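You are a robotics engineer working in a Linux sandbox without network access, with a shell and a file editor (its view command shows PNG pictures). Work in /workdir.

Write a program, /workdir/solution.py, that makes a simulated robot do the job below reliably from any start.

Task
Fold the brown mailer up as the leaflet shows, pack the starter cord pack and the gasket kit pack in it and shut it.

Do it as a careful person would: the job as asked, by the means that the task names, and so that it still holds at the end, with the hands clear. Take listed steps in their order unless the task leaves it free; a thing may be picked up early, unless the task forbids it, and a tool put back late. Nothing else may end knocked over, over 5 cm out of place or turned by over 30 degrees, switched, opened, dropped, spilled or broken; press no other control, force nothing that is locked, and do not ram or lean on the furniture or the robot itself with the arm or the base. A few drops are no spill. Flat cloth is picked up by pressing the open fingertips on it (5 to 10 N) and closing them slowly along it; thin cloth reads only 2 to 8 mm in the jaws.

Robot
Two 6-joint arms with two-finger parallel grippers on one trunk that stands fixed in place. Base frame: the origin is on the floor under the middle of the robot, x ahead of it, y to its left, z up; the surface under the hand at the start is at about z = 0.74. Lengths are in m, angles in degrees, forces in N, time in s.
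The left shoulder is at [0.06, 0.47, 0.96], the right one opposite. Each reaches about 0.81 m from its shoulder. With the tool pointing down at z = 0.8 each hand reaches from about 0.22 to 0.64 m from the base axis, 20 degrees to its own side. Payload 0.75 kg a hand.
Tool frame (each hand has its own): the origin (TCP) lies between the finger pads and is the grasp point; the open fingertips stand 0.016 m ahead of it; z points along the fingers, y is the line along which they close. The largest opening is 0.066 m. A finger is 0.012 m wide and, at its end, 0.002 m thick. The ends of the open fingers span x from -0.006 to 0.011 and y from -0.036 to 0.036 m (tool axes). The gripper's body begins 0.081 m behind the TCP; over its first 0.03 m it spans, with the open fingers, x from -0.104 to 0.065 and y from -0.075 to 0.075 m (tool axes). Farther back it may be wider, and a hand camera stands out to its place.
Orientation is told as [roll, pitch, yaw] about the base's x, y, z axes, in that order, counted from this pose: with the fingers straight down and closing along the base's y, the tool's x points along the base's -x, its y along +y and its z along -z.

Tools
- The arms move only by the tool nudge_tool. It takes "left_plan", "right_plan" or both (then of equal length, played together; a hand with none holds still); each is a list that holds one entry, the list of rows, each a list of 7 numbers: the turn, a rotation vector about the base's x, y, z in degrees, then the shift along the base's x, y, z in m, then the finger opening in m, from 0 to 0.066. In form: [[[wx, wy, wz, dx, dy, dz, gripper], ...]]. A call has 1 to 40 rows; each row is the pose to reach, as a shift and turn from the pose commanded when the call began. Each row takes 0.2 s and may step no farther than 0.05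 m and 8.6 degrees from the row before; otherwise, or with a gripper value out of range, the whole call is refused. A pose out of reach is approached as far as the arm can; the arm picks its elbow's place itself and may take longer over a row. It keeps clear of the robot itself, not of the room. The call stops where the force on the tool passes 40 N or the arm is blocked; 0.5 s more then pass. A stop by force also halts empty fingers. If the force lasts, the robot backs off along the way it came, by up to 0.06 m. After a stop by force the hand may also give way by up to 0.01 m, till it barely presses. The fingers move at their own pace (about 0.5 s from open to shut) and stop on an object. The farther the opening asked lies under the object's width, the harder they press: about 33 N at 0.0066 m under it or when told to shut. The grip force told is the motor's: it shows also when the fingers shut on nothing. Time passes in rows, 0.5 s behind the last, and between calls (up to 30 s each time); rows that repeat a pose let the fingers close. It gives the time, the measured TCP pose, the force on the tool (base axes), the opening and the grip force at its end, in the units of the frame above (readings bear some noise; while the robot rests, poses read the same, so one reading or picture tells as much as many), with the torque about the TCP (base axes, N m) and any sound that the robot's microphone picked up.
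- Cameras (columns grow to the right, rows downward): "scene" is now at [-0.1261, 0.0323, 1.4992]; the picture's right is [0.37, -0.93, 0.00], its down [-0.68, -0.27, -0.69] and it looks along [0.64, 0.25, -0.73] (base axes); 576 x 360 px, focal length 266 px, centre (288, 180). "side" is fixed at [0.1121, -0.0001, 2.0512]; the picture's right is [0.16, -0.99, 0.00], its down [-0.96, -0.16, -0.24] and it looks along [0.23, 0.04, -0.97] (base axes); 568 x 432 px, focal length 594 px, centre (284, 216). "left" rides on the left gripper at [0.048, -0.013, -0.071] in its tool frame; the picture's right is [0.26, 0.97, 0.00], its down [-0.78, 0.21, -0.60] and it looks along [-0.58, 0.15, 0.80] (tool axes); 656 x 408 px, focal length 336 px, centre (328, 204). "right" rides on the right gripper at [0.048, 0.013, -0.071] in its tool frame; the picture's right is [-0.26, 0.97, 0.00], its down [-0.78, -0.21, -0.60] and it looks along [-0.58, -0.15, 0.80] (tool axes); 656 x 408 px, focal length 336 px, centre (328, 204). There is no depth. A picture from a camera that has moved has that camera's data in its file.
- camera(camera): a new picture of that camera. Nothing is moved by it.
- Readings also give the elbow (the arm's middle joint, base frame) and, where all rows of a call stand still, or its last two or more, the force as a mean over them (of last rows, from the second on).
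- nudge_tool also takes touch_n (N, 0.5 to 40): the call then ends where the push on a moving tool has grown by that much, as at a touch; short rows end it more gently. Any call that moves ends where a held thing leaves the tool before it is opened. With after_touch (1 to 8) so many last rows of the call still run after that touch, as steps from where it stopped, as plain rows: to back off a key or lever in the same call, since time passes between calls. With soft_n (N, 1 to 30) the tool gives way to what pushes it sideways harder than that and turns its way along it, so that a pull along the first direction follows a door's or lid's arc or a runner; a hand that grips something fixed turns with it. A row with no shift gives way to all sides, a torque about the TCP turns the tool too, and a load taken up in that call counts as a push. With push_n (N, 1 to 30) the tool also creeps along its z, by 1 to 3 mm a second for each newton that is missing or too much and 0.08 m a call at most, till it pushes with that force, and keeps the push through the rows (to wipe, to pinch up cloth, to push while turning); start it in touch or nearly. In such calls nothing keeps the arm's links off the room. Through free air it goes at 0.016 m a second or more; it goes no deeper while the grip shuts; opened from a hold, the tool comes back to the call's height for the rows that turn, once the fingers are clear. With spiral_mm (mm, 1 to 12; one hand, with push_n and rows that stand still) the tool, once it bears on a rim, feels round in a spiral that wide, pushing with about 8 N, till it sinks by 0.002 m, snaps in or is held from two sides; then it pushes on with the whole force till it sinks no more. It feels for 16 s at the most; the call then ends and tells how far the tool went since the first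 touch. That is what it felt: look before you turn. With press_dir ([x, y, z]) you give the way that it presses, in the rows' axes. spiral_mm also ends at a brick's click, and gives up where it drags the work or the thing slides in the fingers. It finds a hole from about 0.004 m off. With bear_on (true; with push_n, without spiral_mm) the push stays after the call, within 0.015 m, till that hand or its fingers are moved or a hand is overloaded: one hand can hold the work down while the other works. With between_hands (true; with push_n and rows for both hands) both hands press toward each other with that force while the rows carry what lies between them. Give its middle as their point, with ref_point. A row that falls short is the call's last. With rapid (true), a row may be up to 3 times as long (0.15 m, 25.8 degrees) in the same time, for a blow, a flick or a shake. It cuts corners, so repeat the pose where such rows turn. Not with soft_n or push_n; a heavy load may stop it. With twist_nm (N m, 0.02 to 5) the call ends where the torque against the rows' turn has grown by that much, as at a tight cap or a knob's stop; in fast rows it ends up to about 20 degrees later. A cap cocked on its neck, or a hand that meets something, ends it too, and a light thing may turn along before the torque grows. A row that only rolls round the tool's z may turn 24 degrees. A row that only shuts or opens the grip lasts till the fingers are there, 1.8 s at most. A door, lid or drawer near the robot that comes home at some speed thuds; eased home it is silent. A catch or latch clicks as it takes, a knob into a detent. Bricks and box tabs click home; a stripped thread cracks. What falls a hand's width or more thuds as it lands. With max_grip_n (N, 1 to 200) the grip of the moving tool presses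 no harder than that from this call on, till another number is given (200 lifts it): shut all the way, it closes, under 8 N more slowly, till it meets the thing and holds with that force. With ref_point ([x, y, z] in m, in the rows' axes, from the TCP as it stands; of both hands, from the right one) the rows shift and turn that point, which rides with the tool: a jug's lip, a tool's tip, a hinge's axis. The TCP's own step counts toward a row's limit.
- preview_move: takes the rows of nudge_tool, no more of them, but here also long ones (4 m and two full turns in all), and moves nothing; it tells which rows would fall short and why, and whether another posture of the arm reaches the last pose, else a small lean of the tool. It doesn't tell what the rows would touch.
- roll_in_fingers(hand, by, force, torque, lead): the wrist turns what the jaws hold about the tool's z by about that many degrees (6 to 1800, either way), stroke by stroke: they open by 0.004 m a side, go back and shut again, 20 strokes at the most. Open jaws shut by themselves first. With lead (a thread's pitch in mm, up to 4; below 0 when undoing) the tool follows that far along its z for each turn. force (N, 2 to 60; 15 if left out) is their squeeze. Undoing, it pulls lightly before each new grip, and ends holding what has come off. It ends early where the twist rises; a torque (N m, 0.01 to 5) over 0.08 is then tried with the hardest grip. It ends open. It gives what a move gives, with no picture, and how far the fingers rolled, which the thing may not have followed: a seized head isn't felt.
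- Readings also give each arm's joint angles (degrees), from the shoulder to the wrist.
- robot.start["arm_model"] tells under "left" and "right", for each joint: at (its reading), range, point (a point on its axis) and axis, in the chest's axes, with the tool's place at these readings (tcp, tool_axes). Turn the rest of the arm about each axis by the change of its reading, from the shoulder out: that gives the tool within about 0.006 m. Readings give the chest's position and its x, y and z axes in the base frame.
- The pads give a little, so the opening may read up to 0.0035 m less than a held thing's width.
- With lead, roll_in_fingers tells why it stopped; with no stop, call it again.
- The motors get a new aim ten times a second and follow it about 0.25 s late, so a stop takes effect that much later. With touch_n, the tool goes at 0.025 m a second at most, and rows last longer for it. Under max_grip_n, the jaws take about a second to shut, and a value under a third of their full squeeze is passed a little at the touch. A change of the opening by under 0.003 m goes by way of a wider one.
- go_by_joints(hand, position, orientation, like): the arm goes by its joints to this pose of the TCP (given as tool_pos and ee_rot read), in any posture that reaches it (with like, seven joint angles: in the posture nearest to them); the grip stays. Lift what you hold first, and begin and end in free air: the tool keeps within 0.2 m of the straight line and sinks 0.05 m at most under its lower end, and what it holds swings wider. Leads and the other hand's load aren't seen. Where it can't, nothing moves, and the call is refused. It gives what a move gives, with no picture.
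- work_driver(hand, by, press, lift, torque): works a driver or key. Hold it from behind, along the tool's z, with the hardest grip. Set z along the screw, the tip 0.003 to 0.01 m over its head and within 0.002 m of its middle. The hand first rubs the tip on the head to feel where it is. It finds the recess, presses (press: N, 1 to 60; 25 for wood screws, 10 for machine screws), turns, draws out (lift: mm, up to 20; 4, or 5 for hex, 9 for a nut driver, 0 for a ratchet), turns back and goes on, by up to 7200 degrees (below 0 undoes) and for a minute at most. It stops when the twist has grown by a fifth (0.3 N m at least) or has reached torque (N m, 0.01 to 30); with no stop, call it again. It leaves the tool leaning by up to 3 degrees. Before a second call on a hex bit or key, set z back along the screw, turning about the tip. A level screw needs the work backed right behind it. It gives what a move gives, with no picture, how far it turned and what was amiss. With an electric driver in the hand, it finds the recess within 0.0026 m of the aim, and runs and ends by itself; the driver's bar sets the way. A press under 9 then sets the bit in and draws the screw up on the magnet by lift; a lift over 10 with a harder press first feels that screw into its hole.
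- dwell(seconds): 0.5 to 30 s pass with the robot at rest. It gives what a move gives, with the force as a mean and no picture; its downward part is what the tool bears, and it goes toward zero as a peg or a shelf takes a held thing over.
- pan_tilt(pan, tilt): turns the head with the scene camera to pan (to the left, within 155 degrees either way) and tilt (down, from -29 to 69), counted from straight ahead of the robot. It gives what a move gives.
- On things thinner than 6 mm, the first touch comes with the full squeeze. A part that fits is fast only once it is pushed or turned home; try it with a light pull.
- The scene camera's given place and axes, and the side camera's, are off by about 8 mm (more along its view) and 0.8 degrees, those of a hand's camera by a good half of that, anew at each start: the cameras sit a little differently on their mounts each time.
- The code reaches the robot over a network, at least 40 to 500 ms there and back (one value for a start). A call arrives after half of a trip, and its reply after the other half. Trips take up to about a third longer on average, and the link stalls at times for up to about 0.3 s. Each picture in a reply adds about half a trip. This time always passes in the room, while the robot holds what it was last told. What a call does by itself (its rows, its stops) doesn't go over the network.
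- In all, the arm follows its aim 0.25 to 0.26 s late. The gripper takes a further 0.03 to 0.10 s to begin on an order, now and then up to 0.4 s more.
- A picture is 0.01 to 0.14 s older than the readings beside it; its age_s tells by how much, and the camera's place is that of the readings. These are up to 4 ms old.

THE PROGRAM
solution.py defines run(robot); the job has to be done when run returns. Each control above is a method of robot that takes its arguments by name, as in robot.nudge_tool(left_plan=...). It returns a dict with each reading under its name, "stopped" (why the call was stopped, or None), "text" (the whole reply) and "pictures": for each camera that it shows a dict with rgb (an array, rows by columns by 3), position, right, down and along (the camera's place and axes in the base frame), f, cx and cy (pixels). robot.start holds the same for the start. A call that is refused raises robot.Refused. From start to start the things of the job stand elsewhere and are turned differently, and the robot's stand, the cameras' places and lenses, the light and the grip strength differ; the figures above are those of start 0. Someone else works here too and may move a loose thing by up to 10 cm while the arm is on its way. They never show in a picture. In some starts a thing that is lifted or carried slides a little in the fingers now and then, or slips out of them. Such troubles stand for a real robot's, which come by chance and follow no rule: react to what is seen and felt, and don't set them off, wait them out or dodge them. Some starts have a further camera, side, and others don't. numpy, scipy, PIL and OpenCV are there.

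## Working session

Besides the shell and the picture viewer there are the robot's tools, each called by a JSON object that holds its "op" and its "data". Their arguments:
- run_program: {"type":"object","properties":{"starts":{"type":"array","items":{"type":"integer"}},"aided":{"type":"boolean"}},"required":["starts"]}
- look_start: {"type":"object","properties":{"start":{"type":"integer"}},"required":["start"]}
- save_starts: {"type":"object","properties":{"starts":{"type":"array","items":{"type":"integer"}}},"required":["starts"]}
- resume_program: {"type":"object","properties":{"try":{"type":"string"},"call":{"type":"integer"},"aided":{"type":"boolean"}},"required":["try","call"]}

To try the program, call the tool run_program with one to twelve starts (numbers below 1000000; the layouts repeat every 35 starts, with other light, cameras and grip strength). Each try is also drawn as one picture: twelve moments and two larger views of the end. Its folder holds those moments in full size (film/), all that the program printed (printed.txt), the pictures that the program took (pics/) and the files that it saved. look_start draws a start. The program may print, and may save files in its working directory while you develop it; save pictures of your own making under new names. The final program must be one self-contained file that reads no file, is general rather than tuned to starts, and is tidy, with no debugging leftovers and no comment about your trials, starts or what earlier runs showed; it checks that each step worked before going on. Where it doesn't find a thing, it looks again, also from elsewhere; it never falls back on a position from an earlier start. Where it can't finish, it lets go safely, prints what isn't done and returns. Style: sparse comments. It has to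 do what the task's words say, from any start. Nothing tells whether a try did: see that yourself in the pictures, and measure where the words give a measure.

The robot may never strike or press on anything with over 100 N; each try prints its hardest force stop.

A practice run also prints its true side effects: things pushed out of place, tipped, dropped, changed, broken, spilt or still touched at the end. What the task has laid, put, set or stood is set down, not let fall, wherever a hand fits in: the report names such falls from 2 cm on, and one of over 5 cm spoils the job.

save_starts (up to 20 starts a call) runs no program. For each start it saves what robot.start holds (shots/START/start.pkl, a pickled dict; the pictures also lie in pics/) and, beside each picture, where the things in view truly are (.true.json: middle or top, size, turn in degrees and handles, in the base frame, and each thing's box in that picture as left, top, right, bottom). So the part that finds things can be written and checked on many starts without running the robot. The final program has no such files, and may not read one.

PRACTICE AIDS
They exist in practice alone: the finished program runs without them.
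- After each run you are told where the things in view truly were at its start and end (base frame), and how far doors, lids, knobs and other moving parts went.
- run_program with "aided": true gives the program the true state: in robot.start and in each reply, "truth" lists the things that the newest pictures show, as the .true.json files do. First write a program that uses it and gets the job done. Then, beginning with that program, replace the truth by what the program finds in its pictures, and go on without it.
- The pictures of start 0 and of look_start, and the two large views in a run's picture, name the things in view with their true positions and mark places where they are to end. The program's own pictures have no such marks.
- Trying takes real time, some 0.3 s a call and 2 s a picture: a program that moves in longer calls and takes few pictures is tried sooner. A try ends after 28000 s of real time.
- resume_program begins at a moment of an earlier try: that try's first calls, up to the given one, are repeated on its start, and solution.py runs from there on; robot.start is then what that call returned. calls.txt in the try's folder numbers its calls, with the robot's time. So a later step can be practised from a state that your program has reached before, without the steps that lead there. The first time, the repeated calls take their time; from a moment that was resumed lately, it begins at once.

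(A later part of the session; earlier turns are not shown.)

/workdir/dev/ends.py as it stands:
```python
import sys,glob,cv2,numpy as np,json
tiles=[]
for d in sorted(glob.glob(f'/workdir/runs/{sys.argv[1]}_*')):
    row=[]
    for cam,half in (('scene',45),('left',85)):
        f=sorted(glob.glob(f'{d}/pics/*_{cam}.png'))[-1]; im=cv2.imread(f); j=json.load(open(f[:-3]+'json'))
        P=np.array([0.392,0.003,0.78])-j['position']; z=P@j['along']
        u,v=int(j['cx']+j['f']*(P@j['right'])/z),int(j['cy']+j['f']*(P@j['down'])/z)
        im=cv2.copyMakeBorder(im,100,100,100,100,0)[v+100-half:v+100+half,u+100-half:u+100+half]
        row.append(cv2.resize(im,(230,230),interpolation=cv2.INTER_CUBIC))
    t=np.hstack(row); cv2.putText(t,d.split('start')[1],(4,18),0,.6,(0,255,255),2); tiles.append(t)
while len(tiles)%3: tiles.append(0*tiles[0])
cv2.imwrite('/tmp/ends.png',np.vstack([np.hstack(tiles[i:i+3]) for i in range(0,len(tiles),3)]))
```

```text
truly, parts that move: brown mailer left back ear turns from 90 (shut) to 0 (open) degrees: 0 at the start, -28.2 to 155.2 on the way, 89.5 at the end; brown mailer left outer wall turns from 90 (shut) to 0 (open) degrees: -0 at the start, -0.2 to 90.4 on the way, 89.6 at the end; brown mailer left lid wing turns from 90 (shut) to 0 (open) degrees: 0 at the start, 0 to 99.1 on the way, 89 at the end; brown mailer left wall top turns from 90 (shut) to 0 (open) degrees: 0 at the start, 0 to 98 on the way, 80.6 at the end; brown mailer left inner wall turns from 90 (shut) to 0 (open) degrees: 0 at the start, 0 to 109.5 on the way, 98.7 at the end; brown mailer back wall turns from 90 (shut) to 0 (open) degrees: -0 at the start, -0 to 147.9 on the way, 90.3 at the end; brown mailer lid turns from 90 (shut) to 0 (open) degrees: -0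 at the start, -1.1 to 92.2 on the way, 92.1 at the end; brown mailer left front ear turns from 90 (shut) to 0 (open) degrees: -0 at the start, -20.2 to 152.4 on the way, 89.5 at the end
The mailer is folded, packed and shut.

start 17529: the program ran to its end; ended at 1058 s after 531 calls; force stops 0; side effects: none; picture: runs/095_start17529/film.png
truly, at the start (base frame, m): brown mailer middle [0.279, 0.045, 0.741], turned -104.0 degrees; starter cord pack middle [0.445, 0.342, 0.749], turned 156.0 degrees; brown mailer inside top [0.283, 0.044, 0.743], turned -104.0 degrees; gasket kit pack middle [0.416, -0.168, 0.749], turned 0.0 degrees; brown mailer left inner wall middle [0.326, 0.234, 0.741], turned to 0.0 degrees (shut 90.0, open 0.0); brown mailer left wall top middle [0.317, 0.2, 0.741], turned to 0.0 degrees (shut 90.0, open 0.0); brown mailer left outer wall middle [0.309, 0.166, 0.741], turned to -0.0 degrees (shut 90.0, open 0.0); brown mailer left back ear middle [0.391, 0.136, 0.741], turned to 0.0 degrees (shut 90.0, open 0.0); brown mailer left front ear middle [0.222, 0.178, 0.741], turned to -0.0 degrees (shut 90.0, open 0.0); brown mailer right outer wall middle [0.248, -0.076, 0.741], turned to -0.0 degrees (shut 90.0, open 0.0); brown mailer left lid wing middle [0.474, 0.105, 0.741], turned to 0.0 degrees (shut 90.0, open 0.0); brown mailer right wall top middle [0.24, -0.11, 0.741], turned to 0.0 degrees (shut 90.0, open 0.0); brown mailer right back ear middle [0.335, -0.087, 0.741], turned to 0.0 degrees (shut 90.0, open 0.0); brown mailer right inner wall middle [0.232, -0.143, 0.741], turned to 0.0 degrees (shut 90.0, open 0.0); brown mailer right front ear middle [0.167, -0.045, 0.741], turned to -0.0 degrees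 (shut 90.0, open 0.0); brown mailer back wall middle [0.364, 0.024, 0.741], turned to -0.0 degrees (shut 90.0, open 0.0)
truly, at the end (base frame, m): brown mailer middle [0.385, 0.003, 0.741], turned -91.0 degrees; starter cord pack middle [0.388, 0.034, 0.752], turned -1.0 degrees; brown mailer inside top [0.389, 0.003, 0.743], turned -91.0 degrees; gasket kit pack middle [0.388, -0.028, 0.752], turned -1.0 degrees; brown mailer left wall top middle [0.386, 0.093, 0.805], turned to 79.7 degrees (shut 90.0, open 0.0); brown mailer right wall top middle [0.384, -0.087, 0.805], turned to 80.2 degrees (shut 90.0, open 0.0); brown mailer left front ear middle [0.353, 0.094, 0.773], turned to 89.5 degrees (shut 90.0, open 0.0); brown mailer left outer wall middle [0.386, 0.097, 0.773], turned to 89.6 degrees (shut 90.0, open 0.0); brown mailer left lid wing middle [0.388, 0.086, 0.779], turned to 89.0 degrees (shut 90.0, open 0.0); brown mailer left inner wall middle [0.386, 0.09, 0.775], turned to 99.6 degrees (shut 90.0, open 0.0); brown mailer right outer wall middle [0.384, -0.09, 0.773], turned to 89.6 degrees (shut 90.0, open 0.0); brown mailer right front ear middle [0.35, -0.086, 0.773], turned to 89.5 degrees (shut 90.0, open 0.0); brown mailer right lid wing middle [0.386, -0.079, 0.779], turned to 89.0 degrees (shut 90.0, open 0.0); brown mailer right inner wall middle [0.384, -0.083, 0.775], turned to 99.0 degrees (shut 90.0, open 0.0); brown mailer left back ear middle [0.418, 0.093, 0.771], turned to 89.5 degrees (shut 90.0, open 0.0); brown mailer right back ear middle [0.415, -0.087, 0.771], turned to 89.5 degrees (shut 90.0, open 0.0)
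truly, parts that move: brown mailer left inner wall turns from 90 (shut) to 0 (open) degrees: 0 at the start, 0 to 111.7 on the way, 99.6 at the end; brown mailer left wall top turns from 90 (shut) to 0 (open) degrees: 0 at the start, -1.2 to 97.3 on the way, 79.7 at the end; brown mailer left outer wall turns from 90 (shut) to 0 (open) degrees: -0 at the start, -0 to 90.3 on the way, 89.6 at the end; brown mailer left back ear turns from 90 (shut) to 0 (open) degrees: 0 at the start, -27.8 to 155.9 on the way, 89.5 at the end; brown mailer left front ear turns from 90 (shut) to 0 (open) degrees: -0 at the start, -25.8 to 152.8 on the way, 89.5 at the end; brown mailer right outer wall turns from 90 (shut) to 0 (open) degrees: -0 at the start, -0 to 90.4 on the way, 89.6 at the end; brown mailer left lid wing turns from 90 (shut) to 0 (open) degrees: 0 at the start, 0 to 101.4 on the way, 89 at the end; brown mailer right wall top turns from 90 (shut) to 0 (open) degrees: 0 at the start, -0.1 to 97.3 on the way, 80.2 at the end
Trying again: the fingers missed the pack
The mailer is folded, packed and shut.

start 17532: the program ran to its end; ended at 1127 s after 567 calls; force stops 0; side effects: none; picture: runs/095_start17532/film.png
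truly, at the start (base frame, m): brown mailer middle [0.381, -0.068, 0.741], turned -107.0 degrees; starter cord pack middle [0.585, 0.338, 0.749], turned -153.0 degrees; brown mailer inside top [0.385, -0.069, 0.743], turned -107.0 degrees; gasket kit pack middle [0.435, -0.305, 0.749], turned 108.0 degrees; brown mailer left front ear middle [0.331, 0.067, 0.741], turned to -0.0 degrees (shut 90.0, open 0.0); brown mailer left inner wall middle [0.437, 0.118, 0.741], turned to 0.0 degrees (shut 90.0, open 0.0); brown mailer left wall top middle [0.427, 0.085, 0.741], turned to 0.0 degrees (shut 90.0, open 0.0); brown mailer left outer wall middle [0.417, 0.052, 0.741], turned to -0.0 degrees (shut 90.0, open 0.0); brown mailer right wall top middle [0.335, -0.221, 0.741], turned to 0.0 degrees (shut 90.0, open 0.0); brown mailer right inner wall middle [0.325, -0.254, 0.741], turned to 0.0 degrees (shut 90.0, open 0.0); brown mailer right outer wall middle [0.345, -0.187, 0.741], turned to -0.0 degrees (shut 90.0, open 0.0); brown mailer right back ear middle [0.431, -0.203, 0.741], turned to 0.0 degrees (shut 90.0, open 0.0); brown mailer front wall middle [0.297, -0.042, 0.741], turned to 0.0 degrees (shut 90.0, open 0.0); brown mailer right front ear middle [0.265, -0.153, 0.741], turned to -0.0 degrees (shut 90.0, open 0.0); brown mailer right lid wing middle [0.518, -0.219, 0.741], turned to 0.0 degrees (shut 90.0, open 0.0); brown mailer left back ear middle [0.497, 0.017, 0.741], turned to 0.0 degrees (shut 90.0, open 0.0)
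truly, at the end (base frame, m): brown mailer middle [0.393, -0.004, 0.741], turned -90.0 degrees; starter cord pack middle [0.395, 0.03, 0.752], turned 0.0 degrees; brown mailer inside top [0.397, -0.004, 0.743], turned -90.0 degrees; gasket kit pack middle [0.397, -0.036, 0.752], turned -180.0 degrees; brown mailer right wall top middle [0.392, -0.095, 0.805], turned to 79.7 degrees (shut 90.0, open 0.0); brown mailer left wall top middle [0.393, 0.086, 0.805], turned to 80.4 degrees (shut 90.0, open 0.0); brown mailer right front ear middle [0.359, -0.094, 0.773], turned to 89.5 degrees (shut 90.0, open 0.0); brown mailer right outer wall middle [0.392, -0.098, 0.773], turned to 89.6 degrees (shut 90.0, open 0.0); brown mailer right lid wing middle [0.395, -0.087, 0.779], turned to 89.0 degrees (shut 90.0, open 0.0); brown mailer right inner wall middle [0.392, -0.091, 0.775], turned to 99.6 degrees (shut 90.0, open 0.0); brown mailer left front ear middle [0.36, 0.086, 0.773], turned to 89.5 degrees (shut 90.0, open 0.0); brown mailer left outer wall middle [0.393, 0.089, 0.773], turned to 89.6 degrees (shut 90.0, open 0.0); brown mailer left lid wing middle [0.396, 0.078, 0.779], turned to 89.0 degrees (shut 90.0, open 0.0); brown mailer left inner wall middle [0.393, 0.082, 0.775], turned to 98.9 degrees (shut 90.0, open 0.0); brown mailer right back ear middle [0.424, -0.095, 0.772], turned to 89.5 degrees (shut 90.0, open 0.0); brown mailer left back ear middle [0.425, 0.086, 0.772], turned to 89.5 degrees (shut 90.0, open 0.0)
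truly, parts that move: brown mailer left front ear turns from 90 (shut) to 0 (open) degrees: -0 at the start, -26.2 to 152 on the way, 89.5 at the end; brown mailer left inner wall turns from 90 (shut) to 0 (open) degrees: 0 at the start, -0.1 to 108.7 on the way, 98.9 at the end; brown mailer left wall top turns from 90 (shut) to 0 (open) degrees: 0 at the start, -1.3 to 98.1 on the way, 80.4 at the end; brown mailer left outer wall turns from 90 (shut) to 0 (open) degrees: -0 at the start, -0 to 90.3 on the way, 89.6 at the end; brown mailer right wall top turns from 90 (shut) to 0 (open) degrees: 0 at the start, 0 to 97.3 on the way, 79.7 at the end; brown mailer right inner wall turns from 90 (shut) to 0 (open) degrees: 0 at the start, 0 to 111.3 on the way, 99.6 at the end; brown mailer right outer wall turns from 90 (shut) to 0 (open) degrees: -0 at the start, -0 to 90.4 on the way, 89.6 at the end; brown mailer right back ear turns from 90 (shut) to 0 (open) degrees: 0 at the start, -27.8 to 154.2 on the way, 89.5 at the end
Trying again: the left hand can't reach [0.48 0.4  0.82]
The mailer is folded, packed and shut.

start 21022: the program ran to its end; ended at 1239 s after 621 calls; force stops 0; side effects: none; picture: runs/095_start21022/film.png
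truly, at the start (base frame, m): brown mailer middle [0.376, -0.048, 0.741], turned -110.0 degrees; starter cord pack middle [0.449, 0.302, 0.749], turned 96.0 degrees; brown mailer inside top [0.38, -0.05, 0.743], turned -110.0 degrees; gasket kit pack middle [0.574, -0.337, 0.749], turned 15.0 degrees; brown mailer left front ear middle [0.335, 0.09, 0.741], turned to -0.0 degrees (shut 90.0, open 0.0); brown mailer left wall top middle [0.432, 0.102, 0.741], turned to 0.0 degrees (shut 90.0, open 0.0); brown mailer left outer wall middle [0.42, 0.069, 0.741], turned to -0.0 degrees (shut 90.0, open 0.0); brown mailer left inner wall middle [0.444, 0.134, 0.741], turned to 0.0 degrees (shut 90.0, open 0.0); brown mailer right back ear middle [0.417, -0.186, 0.741], turned to 0.0 degrees (shut 90.0, open 0.0); brown mailer right inner wall middle [0.308, -0.23, 0.741], turned to 0.0 degrees (shut 90.0, open 0.0); brown mailer right wall top middle [0.32, -0.198, 0.741], turned to 0.0 degrees (shut 90.0, open 0.0); brown mailer right lid wing middle [0.503, -0.208, 0.741], turned to 0.0 degrees (shut 90.0, open 0.0); brown mailer right outer wall middle [0.332, -0.165, 0.741], turned to -0.0 degrees (shut 90.0, open 0.0); brown mailer front wall middle [0.294, -0.018, 0.741], turned to 0.0 degrees (shut 90.0, open 0.0); brown mailer left back ear middle [0.497, 0.029, 0.741], turned to 0.0 degrees (shut 90.0, open 0.0); brown mailer back wall middle [0.459, -0.079, 0.741], turned to -0.0 degrees (shut 90.0, open 0.0)
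truly, at the end (base frame, m): brown mailer middle [0.419, -0.011, 0.741], turned -93.0 degrees; starter cord pack middle [0.423, 0.025, 0.752], turned -2.0 degrees; brown mailer inside top [0.423, -0.011, 0.743], turned -93.0 degrees; gasket kit pack middle [0.418, -0.046, 0.752], turned -2.0 degrees; brown mailer right wall top middle [0.414, -0.101, 0.805], turned to 80.6 degrees (shut 90.0, open 0.0); brown mailer right lid wing middle [0.412, -0.093, 0.793], turned to 88.7 degrees (shut 90.0, open 0.0); brown mailer right front ear middle [0.38, -0.099, 0.774], turned to 89.5 degrees (shut 90.0, open 0.0); brown mailer left wall top middle [0.425, 0.079, 0.805], turned to 80.0 degrees (shut 90.0, open 0.0); brown mailer right outer wall middle [0.414, -0.104, 0.773], turned to 89.6 degrees (shut 90.0, open 0.0); brown mailer right inner wall middle [0.415, -0.097, 0.775], turned to 98.7 degrees (shut 90.0, open 0.0); brown mailer right back ear middle [0.446, -0.102, 0.772], turned to 89.5 degrees (shut 90.0, open 0.0); brown mailer left lid wing middle [0.421, 0.072, 0.793], turned to 88.7 degrees (shut 90.0, open 0.0); brown mailer left front ear middle [0.391, 0.081, 0.774], turned to 89.5 degrees (shut 90.0, open 0.0); brown mailer left outer wall middle [0.425, 0.083, 0.773], turned to 89.6 degrees (shut 90.0, open 0.0); brown mailer left inner wall middle [0.424, 0.076, 0.775], turned to 99.3 degrees (shut 90.0, open 0.0); brown mailer tuck flap middle [0.341, -0.006, 0.823], turned to 20.7 degrees (shut 90.0, open 0.0)
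truly, parts that move: brown mailer left front ear turns from 90 (shut) to 0 (open) degrees: -0 at the start, -25.2 to 151.9 on the way, 89.5 at the end; brown mailer left wall top turns from 90 (shut) to 0 (open) degrees: 0 at the start, -0.6 to 96.7 on the way, 80 at the end; brown mailer left outer wall turns from 90 (shut) to 0 (open) degrees: -0 at the start, -0 to 90.4 on the way, 89.6 at the end; brown mailer left inner wall turns from 90 (shut) to 0 (open) degrees: 0 at the start, -0.1 to 110.7 on the way, 99.3 at the end; brown mailer right back ear turns from 90 (shut) to 0 (open) degrees: 0 at the start, -26.4 to 152.3 on the way, 89.5 at the end; brown mailer right inner wall turns from 90 (shut) to 0 (open) degrees: 0 at the start, -0.1 to 109.4 on the way, 98.7 at the end; brown mailer right wall top turns from 90 (shut) to 0 (open) degrees: 0 at the start, -0.4 to 96.8 on the way, 80.6 at the end; brown mailer right lid wing turns from 90 (shut) to 0 (open) degrees: 0 at the start, -0.2 to 95.6 on the way, 88.7 at the end
Stopped: several tries had no effect. Not done: shut the lid.

start 21013: the program ran to its end; ended at 1042 s after 544 calls; force stops 0; side effects: none; picture: runs/095_start21013/film.png
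truly, at the start (base frame, m): brown mailer middle [0.344, 0.027, 0.741], turned -122.0 degrees; starter cord pack middle [0.446, 0.343, 0.749], turned 95.0 degrees; brown mailer inside top [0.348, 0.025, 0.743], turned -122.0 degrees; gasket kit pack middle [0.531, -0.332, 0.749], turned 105.0 degrees; brown mailer right lid wing middle [0.437, -0.155, 0.741], turned to 0.0 degrees (shut 90.0, open 0.0); brown mailer right back ear middle [0.357, -0.116, 0.741], turned to 0.0 degrees (shut 90.0, open 0.0); brown mailer left front ear middle [0.331, 0.17, 0.741], turned to -0.0 degrees (shut 90.0, open 0.0); brown mailer front wall middle [0.27, 0.073, 0.741], turned to 0.0 degrees (shut 90.0, open 0.0); brown mailer left outer wall middle [0.41, 0.133, 0.741], turned to -0.0 degrees (shut 90.0, open 0.0); brown mailer left wall top middle [0.429, 0.163, 0.741], turned to 0.0 degrees (shut 90.0, open 0.0); brown mailer lid middle [0.493, -0.065, 0.741], turned to -0.0 degrees (shut 90.0, open 0.0); brown mailer right outer wall middle [0.278, -0.079, 0.741], turned to -0.0 degrees (shut 90.0, open 0.0); brown mailer right wall top middle [0.26, -0.109, 0.741], turned to 0.0 degrees (shut 90.0, open 0.0); brown mailer back wall middle [0.419, -0.02, 0.741], turned to -0.0 degrees (shut 90.0, open 0.0); brown mailer right inner wall middle [0.242, -0.138, 0.741], turned to 0.0 degrees (shut 90.0, open 0.0); brown mailer left inner wall middle [0.447, 0.192, 0.741], turned to 0.0 degrees (shut 90.0, open 0.0)
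truly, at the end (base frame, m): brown mailer middle [0.405, 0.004, 0.741], turned -90.0 degrees; starter cord pack middle [0.408, 0.036, 0.752], turned 1.0 degrees; brown mailer inside top [0.409, 0.004, 0.743], turned -90.0 degrees; gasket kit pack middle [0.411, -0.029, 0.752], turned -179.0 degrees; brown mailer left wall top middle [0.405, 0.094, 0.805], turned to 80.6 degrees (shut 90.0, open 0.0); brown mailer right wall top middle [0.405, -0.087, 0.805], turned to 79.9 degrees (shut 90.0, open 0.0); brown mailer left front ear middle [0.373, 0.094, 0.772], turned to 89.5 degrees (shut 90.0, open 0.0); brown mailer left outer wall middle [0.405, 0.097, 0.773], turned to 89.6 degrees (shut 90.0, open 0.0); brown mailer left lid wing middle [0.406, 0.086, 0.779], turned to 89.0 degrees (shut 90.0, open 0.0); brown mailer left inner wall middle [0.405, 0.09, 0.775], turned to 98.6 degrees (shut 90.0, open 0.0); brown mailer right front ear middle [0.373, -0.087, 0.772], turned to 89.5 degrees (shut 90.0, open 0.0); brown mailer right outer wall middle [0.405, -0.09, 0.773], turned to 89.6 degrees (shut 90.0, open 0.0); brown mailer left back ear middle [0.435, 0.094, 0.771], turned to 89.5 degrees (shut 90.0, open 0.0); brown mailer right lid wing middle [0.406, -0.079, 0.779], turned to 89.0 degrees (shut 90.0, open 0.0); brown mailer right inner wall middle [0.405, -0.083, 0.775], turned to 99.3 degrees (shut 90.0, open 0.0); brown mailer right back ear middle [0.436, -0.086, 0.771], turned to 89.5 degrees (shut 90.0, open 0.0)
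truly, parts that move: brown mailer right lid wing turns from 90 (shut) to 0 (open) degrees: 0 at the start, -0.2 to 98.9 on the way, 89 at the end; brown mailer right back ear turns from 90 (shut) to 0 (open) degrees: 0 at the start, -27.8 to 153.4 on the way, 89.5 at the end; brown mailer left front ear turns from 90 (shut) to 0 (open) degrees: -0 at the start, -26.1 to 151 on the way, 89.5 at the end; brown mailer front wall turns from 90 (shut) to 0 (open) degrees: 0 at the start, 0 to 145.1 on the way, 89.1 at the end; brown mailer left outer wall turns from 90 (shut) to 0 (open) degrees: -0 at the start, -0.1 to 90.4 on the way, 89.6 at the end; brown mailer left wall top turns from 90 (shut) to 0 (open) degrees: 0 at the start, -1.1 to 97.8 on the way, 80.6 at the end; brown mailer lid turns from 90 (shut) to 0 (open) degrees: -0 at the start, -0.9 to 91.3 on the way, 91.3 at the end; brown mailer right outer wall turns from 90 (shut) to 0 (open) degrees: -0 at the start, -0 to 90.3 on the way, 89.6 at the end
Trying again: the left hand was stopped
The mailer is folded, packed and shut.
```

```bash
cd /workdir/dev; python3 ends.py 095; ls /workdir/runs/095_start21022 /workdir/runs/095_start21022/film; ls /workdir/runs/095_start21022/pics | tail -60; sed -n '/def crease_tuck(/,/^class Packer/p' ../solution.py
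```

```text
/workdir/runs/095_start21022:
calls.txt
film
film.png
pics
printed.txt
solution.py

/workdir/runs/095_start21022/film:
00_0s.png
01_113s.png
02_300s.png
03_426s.png
04_661s.png
05_798s.png
06_898s.png
07_943s.png
08_1060s.png
09_1141s.png
10_1214s.png
11_1239s.png
570_scene.json
570_scene.png
571_left.json
571_left.png
572_right.json
572_right.png
589_scene.json
589_scene.png
590_left.json
590_left.png
591_right.json
591_right.png
594_scene.json
594_scene.png
595_left.json
595_left.png
596_right.json
596_right.png
605_scene.json
605_scene.png
606_left.json
606_left.png
607_right.json
607_right.png
610_scene.json
610_scene.png
611_left.json
611_left.png
612_right.json
612_right.png
621_scene.json
621_scene.png
622_left.json
622_left.png
623_right.json
623_right.png
626_scene.json
626_scene.png
627_left.json
627_left.png
628_right.json
628_right.png
637_scene.json
637_scene.png
638_left.json
638_left.png
639_right.json
639_right.png
642_scene.json
642_scene.png
643_left.json
643_left.png
644_right.json
644_right.png
653_scene.json
653_scene.png
654_left.json
654_left.png
655_right.json
655_right.png
    def crease_tuck(self, s=1):
        """Bends the tuck flap over by a twist of the wrist, bearing down so that the mailer stays put."""

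        def T(t):
            R = tool([-cos(60), -s * sin(60), 0], [0, 0, s])
            return self.B @ fold({**self.angles, "lid": -0.1 * t, "tuck": t})["tuck"] @ pose(np.array([266, 52 * s, 0]) / 1000, R)

        self.fly(s, back_off(T(0), 0.06), 0.045)
        self.confirm()
        self.go(s, T(0), step=0.015)
        self.go(s, T(0), 0, hold=3)
        self.go(s, [self.arms[s].pressing(T(t), -6 * UP) for t in np.linspace(0, 108, 15)[1:]])
        self.rig.wait(4)
        self.go(s, [T(t) for t in np.linspace(108, 60, 5)[1:]])
        self.go(s, T(60), 0.03, hold=2)
        self.go(s, back_off(T(60), 0.06))
        self.angles["tuck"] = 58

    def by_wing(self, s, lid, wing, yaw, push=0, down=0):
        gap = 0.002 + 0.02 * np.tan(np.radians(max(wing - yaw, 0)))
        p = self.on("wing" + SIDE[s], 178, 118 * s, -2.2, lid=lid, **{"wing" + SIDE[s]: wing})
        d = self.way(sin(yaw), -s * cos(yaw))
        R = tool(d * sin(72) - UP * cos(72), np.cross(UP, d))
        T = tip_at(p, R, gap, s)
        return self.arms[s].pressing(T, push * self.way(0, -s) - down * UP) if push or down else T

    def astride(self, lid, tuck=None, off=0):
        """The left hand's pose and opening with one fingertip on the lid and the other on the tuck flap, or level ahead of it."""
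        P = self.on("lid", 193.3, 15, -1.5, lid=lid)
        Q = P - OPEN * self.way(1, 0) if tuck is None else self.on("tuck", 265.3, 15, -1.5, lid=lid, tuck=tuck)
        y = unit(P - Q)
        R = tool(np.cross(y, self.way(0, -1)) * cos(22) + self.way(0, -1) * sin(22), y)
        return back_off(pose((P + Q) / 2 - R @ [-0.0015, 0, 0.0156], R), off), min(OPEN, np.linalg.norm(P - Q))

    def wings(self):
        """Leads both wings down into the mailer; the right hand keeps its hold."""
        T, lid, first = self.by_wing, self.angles["lid"], {s: self.angles["wing" + SIDE[s]] for s in NAME}

        def folding(s, t):
            wing = first[s] + (82 - first[s]) * t
            return T(s, lid * (1 - t), wing, wing)

        for s in NAME:
            self.fly(s, back_off(folding(s, 0), 0.05), 0.04, flip=True)
        self.confirm()
        self.both(lambda s: folding(s, 0), step=0.015)
        self.both(lambda s: folding(s, 0), 0, hold=3)
        self.both(lambda s: [folding(s, t) for t in np.linspace(0, 1, 9)[1:]])
        self.both(lambda s: [T(s, 0, 88, 82, 3), T(s, 0, 94, 82, 6)], step=0.003, hold=2, max_grip_n=10)
        self.both(lambda s: [T(s, t, 94, 82, 6, 2) for t in np.linspace(0, 44, 13)[1:]], step=0.005, hold=1)
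        self.both(lambda s: T(s, 44, 87, 82.5 - 4.5 * s, 0, 2), step=0.004, hold=2)
        self.leave_wing(1, 78)
        self.B = self.B @ flat(0.004, 0, 0, 0)
        self.angles.update(back=89, lid=38, wingL=87, wingR=87)
        self.rest(1)
        self.observe("lid")
        if not 28 < self.angles["lid"] < 50:
            raise Failed("the wings didn't go in")

    def leave_wing(self, s, yaw):
        T = self.by_wing(s, 44, 87, yaw)
        self.go(s, T, 0.026, hold=3, max_grip_n=200)
        self.go(s, shift(T, -0.05 * self.way(sin(yaw), -s * cos(yaw))), step=0.015)

    def shut(self):
        """Leads the wings and then the tuck flap into the mailer, and presses the lid home."""

        def through(*steps):
            self.go(1, *zip(*[self.astride(*x) for x in steps]), step=0.005, turn=4, hold=1)

        held = self.angles["lid"] < 30
        if held:
            self.wings()
        self.rest(1)
        lid, tuck = self.angles["lid"], self.angles["tuck"]
        if lid < 66:
            self.fly(1, self.astride(lid, tuck, 0.04)[0], OPEN)
            self.confirm()
            through((lid, tuck, 0.008), (lid, tuck + 4))
            if held:
                self.leave_wing(-1, 87)
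                self.rest(-1)
            turning = [(min(lid + more, 52), max(tuck, t)) for more, t in ((4, 70), (8, 80), (10, 92), (12, 103))]
            through(*turning, (60, 103), (66, 103), (70, 101))
        else:
            self.fly(1, self.astride(lid, off=0.04)[0], OPEN)
            self.confirm()
        through((max(lid, 72),))
        through(*[(t,) for t in (80, 88, 94, 98) if t > lid])
        self.rig.wait(10)
        through((88,), (75,))
        self.go(1, shift(self.arms[1].aim, 0.05 * UP))
        self.B = self.B @ flat(-0.002, 0, 0, 0)
        self.angles.update(back=89.5, lid=92, tuck=86, wingL=89, wingR=89)


class Packer(Job):
```

View /tmp/ends.png

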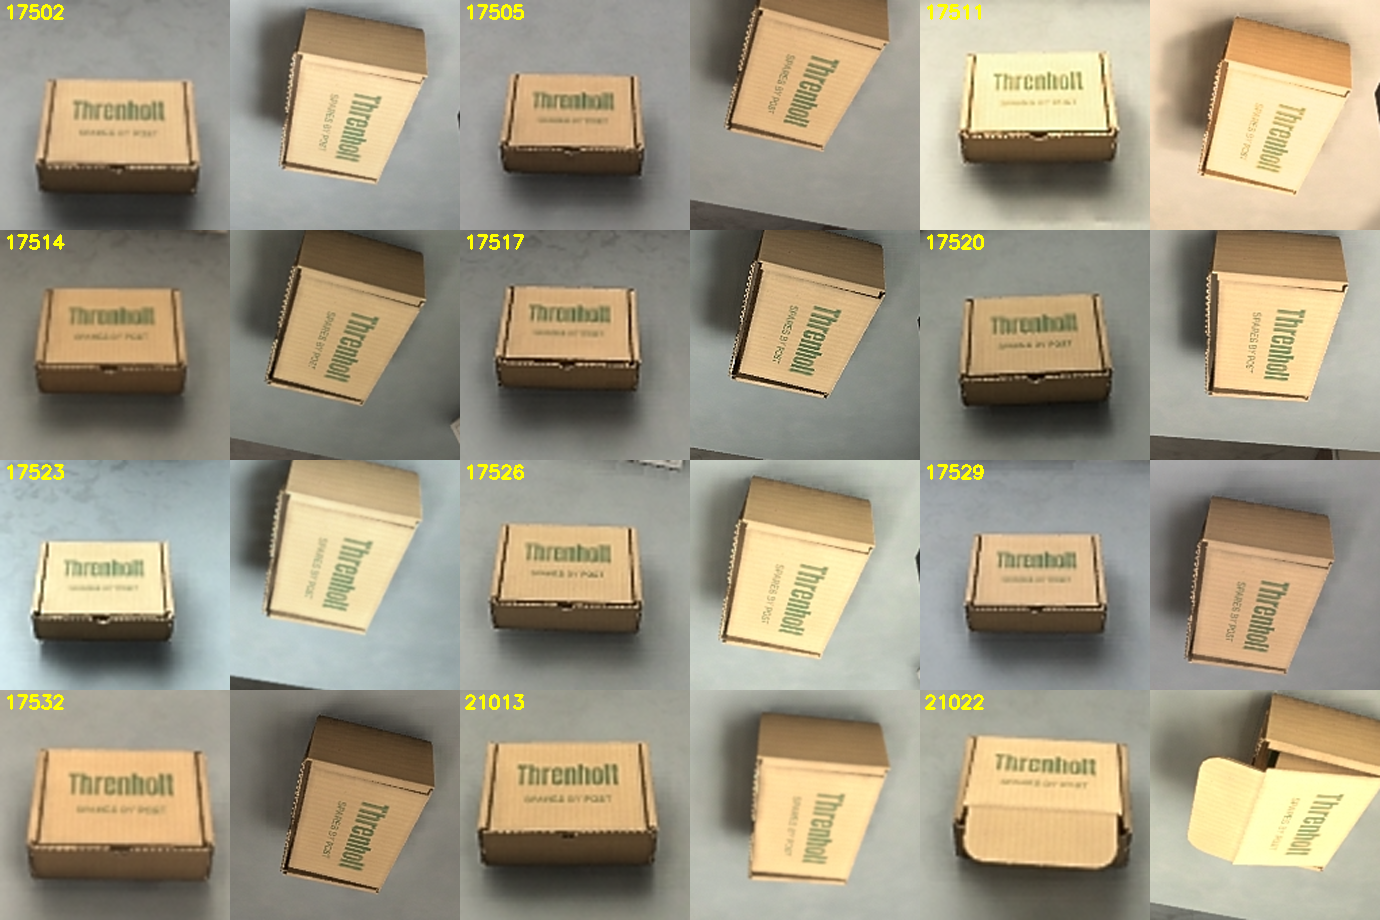

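View /workdir/runs/095_start21022/film.png

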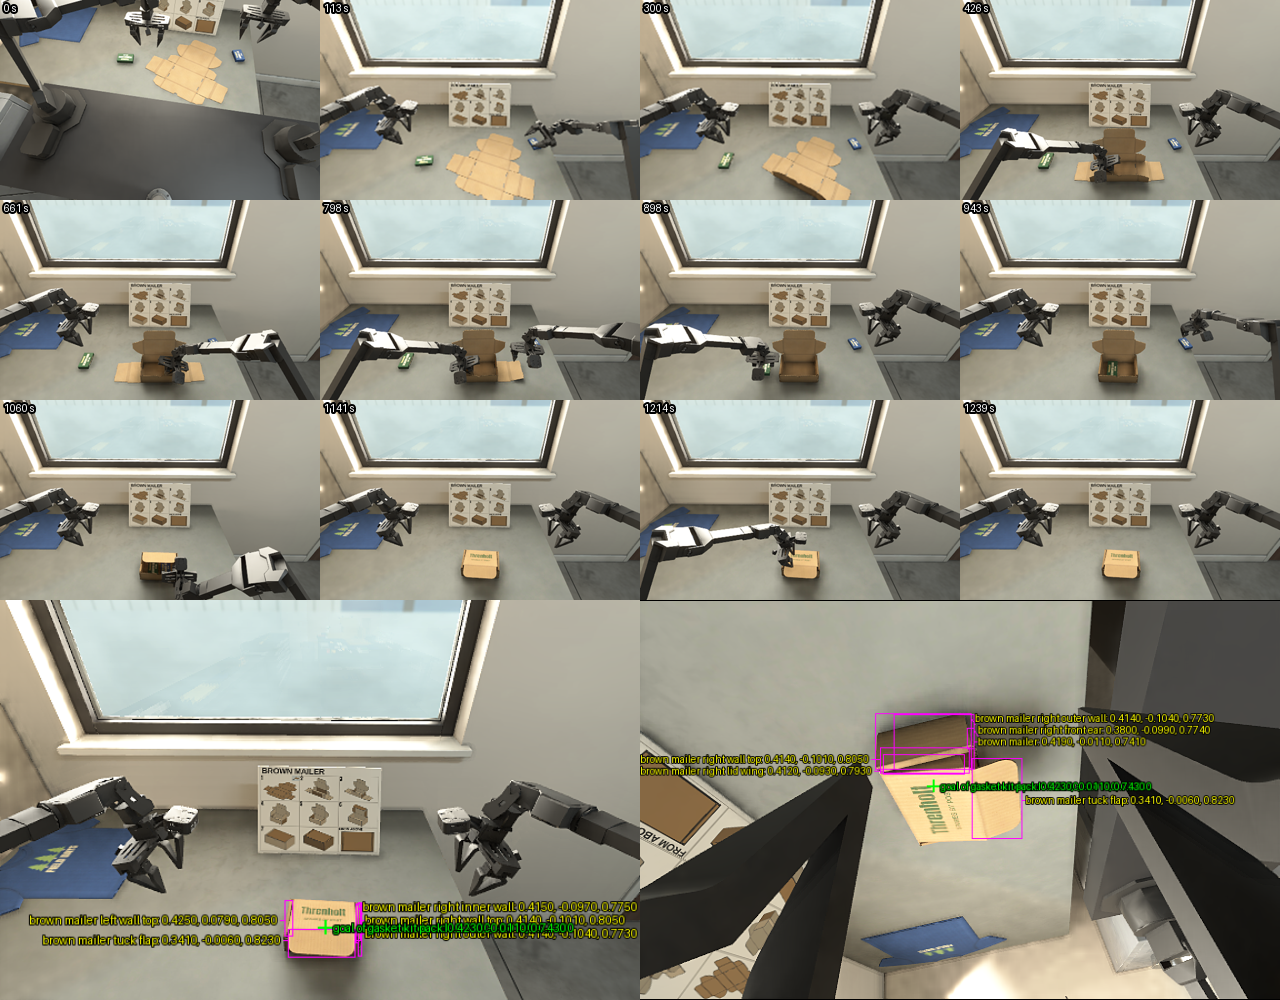

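```bash
cd /workdir/runs/095_start21022; sed -n '505,575p' calls.txt | cut -c1-170; ls pics | grep png | tail -60 | tr '\n' ' '; cat /workdir/dev/strip.py
```

```text
505 1017.0 s nudge_tool
506 1018.1 s dwell
507 1018.2 s camera
508 1018.5 s camera
509 1018.7 s camera
510 1023.4 s go_by_joints
511 1024.8 s nudge_tool
512 1028.9 s go_by_joints
513 1029.9 s nudge_tool
514 1031.0 s dwell
515 1031.2 s camera
516 1031.4 s camera
517 1031.6 s camera
518 1033.4 s nudge_tool
519 1034.8 s nudge_tool
520 1038.8 s nudge_tool
521 1041.7 s nudge_tool
522 1045.7 s nudge_tool
523 1047.7 s nudge_tool
524 1049.2 s nudge_tool
525 1050.7 s nudge_tool
526 1053.1 s go_by_joints
527 1056.6 s go_by_joints
528 1057.5 s nudge_tool
529 1058.9 s nudge_tool
530 1060.0 s dwell
531 1060.2 s camera
532 1060.4 s camera
533 1060.6 s camera
534 1064.0 s nudge_tool
535 1065.1 s dwell
536 1065.2 s camera
537 1065.5 s camera
538 1065.7 s camera
539 1068.7 s nudge_tool
540 1070.1 s nudge_tool
541 1071.6 s nudge_tool
542 1074.0 s go_by_joints
543 1077.7 s go_by_joints
544 1078.6 s nudge_tool
545 1079.4 s nudge_tool
546 1084.1 s nudge_tool
547 1086.5 s nudge_tool
548 1089.4 s nudge_tool
549 1100.0 s dwell
550 1102.3 s nudge_tool
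551 1103.3 s nudge_tool
552 1105.6 s nudge_tool
553 1106.5 s nudge_tool
554 1107.6 s dwell
555 1107.8 s camera
556 1108.0 s camera
557 1108.2 s camera
558 1114.4 s nudge_tool
559 1115.5 s dwell
560 1115.7 s camera
561 1115.9 s camera
562 1116.1 s camera
563 1119.6 s nudge_tool
564 1122.5 s nudge_tool
565 1133.1 s dwell
566 1135.4 s nudge_tool
567 1136.5 s nudge_tool
568 1139.0 s nudge_tool
569 1139.9 s nudge_tool
570 1141.0 s dwell
571 1141.2 s camera
572 1141.4 s camera
573 1141.6 s camera
574 1147.5 s nudge_tool
575 1148.7 s dwell
485_scene.png 486_left.png 487_right.png 489_scene.png 490_left.png 491_right.png 498_scene.png 499_left.png 500_right.png 504_scene.png 505_left.png 506_right.png 513_scene.png 514_left.png 515_right.png 523_scene.png 524_left.png 525_right.png 528_scene.png 529_left.png 530_right.png 541_scene.png 542_left.png 543_right.png 549_scene.png 550_left.png 551_right.png 565_scene.png 566_left.png 567_right.png 570_scene.png 571_left.png 572_right.png 589_scene.png 590_left.png 591_right.png 594_scene.png 595_left.png 596_right.png 605_scene.png 606_left.png 607_right.png 610_scene.png 611_left.png 612_right.png 621_scene.png 622_left.png 623_right.png 626_scene.png 627_left.png 628_right.png 637_scene.png 638_left.png 639_right.png 642_scene.png 643_left.png 644_right.png 653_scene.png 654_left.png 655_right.png import sys,glob,cv2,numpy as np,json,os
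d=f'/workdir/runs/{sys.argv[1]}'; lo,hi=int(sys.argv[2]),int(sys.argv[3]); tiles=[]
Y=float(sys.argv[4]) if len(sys.argv)>4 else 0.08
for f in sorted(glob.glob(f'{d}/pics/*.png')):
    n,cam=os.path.basename(f)[:-4].split('_')
    if not lo<=int(n)<=hi: continue
    im=cv2.imread(f); j=json.load(open(f[:-3]+'json'))
    P=np.array([0.395,Y,0.78])-j['position']; z=P@j['along']; half=int(min(200,j['f']*0.15/z))
    u,v=int(j['cx']+j['f']*(P@j['right'])/z),int(j['cy']+j['f']*(P@j['down'])/z)
    im=cv2.copyMakeBorder(im,600,600,600,600,0)[v+600-half:v+600+half,u+600-half:u+600+half]
    t=cv2.resize(im,(350,350),interpolation=cv2.INTER_CUBIC); cv2.putText(t,f'{n} {cam}',(4,18),0,.6,(0,255,255),2); tiles.append(t)
while len(tiles)%4: tiles.append(0*tiles[0])
cv2.imwrite('/tmp/strip.png',np.vstack([np.hstack(tiles[i:i+4]) for i in range(0,len(tiles),4)]))
```

```bash
cd /workdir/dev; cat track.py
```

```text
HINGES = [k for k in PANELS if k != "base"]
DOUBT, INNER, NOISE, BIAS = 0.7, 0.4, 1.5, 0.45
SLACK = {True: [0.002] * 3 + [0.0006] * 3, False: [0.0008] * 3 + [0.0006] * 3}
LYING = (1e-4, 1e-4, 0.3, 0.02, 0.02, 1e-5)
HELD = (0.01, 0.15, 0.02, 0.01, 0.0005, 0.01)
SWINGS = {"front": (0, 100, 4), "back": (0, 100, 1.3), "lid": (-12, 94, 1.7), "tuck": (0, 110, 5), "fear": (-25, 110, 5), "bear": (-25, 110, 5), "wing": (0, 95, 5)}
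ROLLS = [(o, t, r - t) for o in range(0, 91, 9) for r in range(0, min(40 + 2 * o, 181), 12) for t in [np.interp(r, [0, 20, 60, 130, 180], [0, 3, 36, 68, 80])]]


def lineage(k):
    return [k] + lineage(PANELS[k][0]) if k else []


MOVED_BY = np.array([[h in lineage(k) for h in HINGES] for k in PANELS])


def measure(view, frames, tolerance, every=1):
    """The mailer's visible edge points, and how far off (pixels) and how clearly the picture shows each."""
    X, N, owners, inner = view.outline(frames, every=every)
    if len(X) < 5:
        return None
    reach = view.reach(tolerance, np.median(X, 0))
    off, height, gain = view.edges(view.sharp["card"], X, N, reach)
    clarity = np.clip(height / 0.125 - 0.6, 0, 1) * ~inner
    rise, height, _ = view.edges(-view.grey ** 2, X, N, reach)
    off = np.where((height > 2500) & (np.abs(rise - off) < 2), (off + rise) / 2, off)
    step, height, _ = view.edges(view.shade, X, N, reach, ~inner)
    shaded = np.clip(height / 0.1 - np.where(inner, 0.6, 1), 0, 1) * (clarity < 0.5)
    return X, N, owners, inner, np.where(shaded > clarity, step, off), np.maximum(clarity, shaded), gain, reach


class Fit:
    """A guess at the mailer's place and crease angles, held against some views."""

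    def __init__(self, views, B, angles):
        self.views, self.B, self.angles = views, B, angles

    def rated(self, tolerance=0.002, every=1):
        found, due = np.zeros((2, len(PANELS)))
        for view in self.views:
            if seen := measure(view, placed(self.B, self.angles), tolerance, every):
                _, _, owners, _, off, clarity, gain, reach = seen
                w = np.minimum(gain * 0.0015, 1)
                found += np.bincount(owners, w * clarity * np.exp(-(off / reach) ** 2), len(PANELS))
                due += np.bincount(owners, w, len(PANELS))
        self.share, self.merit = found.sum() / (due.sum() + 10), (found - BIAS * due).sum()
        misfits = [k.replace("inner", "outer") for k, f, d in zip(PANELS, found, due) if f < 0.5 * d - 3]
        self.suspects = [k for k in dict.fromkeys(misfits) if k.rstrip("LR") in (*SWINGS, "outer")]
        return self

    def refined(self, doubt, tolerances=(0.008, 0.008, 0.005, 0.003, 0.002), without=()):
        """Lays the edges on those in the pictures; doubt gives the degrees by which creases may be off."""
        views, n = [copy.copy(v) for v in self.views], 3 + len(HINGES)
        x = start = np.r_[place(self.B), [self.angles[k] for k in HINGES], np.zeros(6 * len(views))]
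        spread = np.r_[0.01, 0.01, 4, [doubt.get(k, DOUBT) for k in HINGES], np.concatenate([SLACK[v.camera in SIGN] for v in views])]
        for tolerance in tolerances:
            frames, rows = placed(flat(*x[:3]), dict(zip(HINGES, x[3:]))), [np.zeros((0, len(x) + 2))]
            axes = np.array([UP] + [frames[k][:3, :3] @ PANELS[k][2] for k in HINGES])
            pivots = np.array([frames["base"][:3, 3]] + [apply(frames[k], PANELS[k][1]) for k in HINGES])
            trusted = ~MOVED_BY[:, [k in without for k in HINGES]].any(1)
            for i, view in enumerate(views):
                view.pose = view.home @ inv(twist(x[n + 6 * i:][:6]))
                if seen := measure(view, frames, tolerance):
                    X, N, owners, inner, off, clarity, gain, reach = seen
                    g, W = N * gain[:, None], inv(view.pose)
                    J = np.zeros((len(X), len(x)))
                    J[:, :2] = g[:, :2]
                    J[:, 2:n] = np.radians(np.einsum("phc,pc->ph", np.cross(axes, X[:, None] - pivots), g))
                    J[:, 3:n] *= MOVED_BY[owners]
                    J[:, n + 6 * i:][:, :6] = np.hstack([np.cross(apply(W, X), g @ W[:3, :3].T), g @ W[:3, :3].T])
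                    w = np.sqrt(clarity * trusted[owners] * np.minimum(gain * 0.0015, 1) * np.where(inner, INNER, 1)) * NOISE / reach
                    rows.append(w[:, None] * np.column_stack([J, off, np.full(len(X), 0.3 * reach)]))
            A = np.vstack(rows)
            x = x + solve(A[:, :-2], A[:, -2], A[:, -1] + 1e-9, spread ** -2.0, start - x)
        return Fit(views, flat(*x[:3]), dict(zip(HINGES, x[3:]))).rated()

    def found_anew(self, creases, far):
        """Searches the table for the mailer, by the panels that these creases don't move."""
        frames = {k: F for k, F in placed(self.B, self.angles).items() if not set(lineage(k)) & set(creases)}
        fit = self
        for far, turn, step in ((far, 48, 0.012), (0.018, 6, 0.006)):
            frames = {k: F for k, F in placed(fit.B, self.angles).items() if k in frames}
            fit = Fit(self.views, seek(self.views, "card", frames, fit.B[:3, 3], far, turn, step)[0] @ fit.B, self.angles)
        return fit.refined({}, (0.014, 0.014, 0.008, 0.005, 0.003), creases)

    def swung(self, crease):
        """Tries the crease (a side flap's three together) through its whole swing."""
        kind, side = crease.rstrip("LR"), crease[-1]
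        if kind == "outer":
            guesses, tolerance = [{k + side: a for k, a in zip(("outer", "top", "inner"), roll)} for roll in ROLLS], 0.005
        else:
            guesses, tolerance = [{crease: a} for a in np.arange(*SWINGS[kind])], 0.003
        fit = best(*(Fit(self.views, self.B, {**self.angles, **g}).rated(tolerance, 2) for g in guesses))
        return fit.refined(dict.fromkeys(guesses[0], 4), (tolerance, tolerance, 0.002))


def best(*fits):
    return max(fits, key=lambda fit: fit.merit)


def follow(views, B, angles, creases=(), thorough=False):
    """The best fit to the views, from this expectation; the given creases, and if thorough all that misfit, may stand anywhere."""
    loose = [k for k in HINGES if k in creases or k[:3] in ("top", "inn") and "outer" + k[-1] in creases]
    doubt, guess = dict.fromkeys(loose, 4), Fit(views, B, angles)

    def polished(fit):
        for k in [*creases, *(fit.suspects if thorough else ())]:
            other = fit.swung(k)
            fit = other if other.merit > fit.merit + (3 if k in creases else 6) else fit
        return best(fit, fit.refined(doubt, (0.004, 0.002)))

    near = polished(best(guess.refined(doubt), guess.refined({}, without=loose)))
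    if near.share > 0.76:
        return near
    far = polished(guess.found_anew(loose, 0.25 if thorough else 0.14))
    return far if far.share > 0.64 and far.merit > near.merit + 10 else near


def fit_pack(views, s, P, others, spread):
    """Lays a pack's outline on its colour; gives its pose, the share of the outline that shows, and that outline's length in points."""
    start = P
    for tolerance in (0.008, 0.008, 0.004, 0.002, 0.002):
        rows, W, due = [np.zeros((0, 9))], inv(P), 1e-6
        for view in views:
            X, N, owners, _ = view.outline({s: P, **others})
            X, N = X[owners == 0], N[owners == 0]
            reach = view.reach(tolerance, P[:3, 3])
            off, height, gain = view.edges(view.sharp[s], X, N, reach)
            g, w = N @ W[:3, :3].T * gain[:, None], np.minimum(gain * 0.001, 1)
            clarity = w * np.clip(height / 0.12 - 0.6, 0, 1)
            J = np.column_stack([np.cross(apply(W, X), g), g, off, np.full(len(X), 0.3 * reach)]) * NOISE / reach
            rows.append(np.column_stack([J * np.sqrt(clarity)[:, None], clarity * np.exp(-(off / reach) ** 2)]))
            due += w.sum()
        A = np.vstack(rows)
        P = P @ twist(solve(A[:, :6], A[:, 6], A[:, 7] + 1e-9, np.array(spread) ** -2.0, untwist(W @ start)))
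    return P, A[:, 8].sum() / due, due


def find_pack(views, s, guess, others, far):
    """The pose of a pack that lies flat within this distance of the guess, or None."""

    def fit(P):
        inside = SLABS["base"].outside(apply(inv(others["base"]), P[:3, 3])) < 0
        return fit_pack(views, s, flat(*place(P), TABLE + PACKS[s][2] / 2 + THICK * inside), others, LYING)

    P, share, due = fit(guess)
    if share < 0.7 or due < 15:
        for far, turn, step in ((far, 90, 0.012), (0.015, 20, 0.004)):
            guess = seek(views, s, {s: guess}, guess[:3, 3], far, turn, step)[0] @ guess
        P, share, due = max((P, share, due), fit(guess), key=lambda found: (found[1] - BIAS) * found[2])
    return P if (share - 0.55) * due > 4 else None
```

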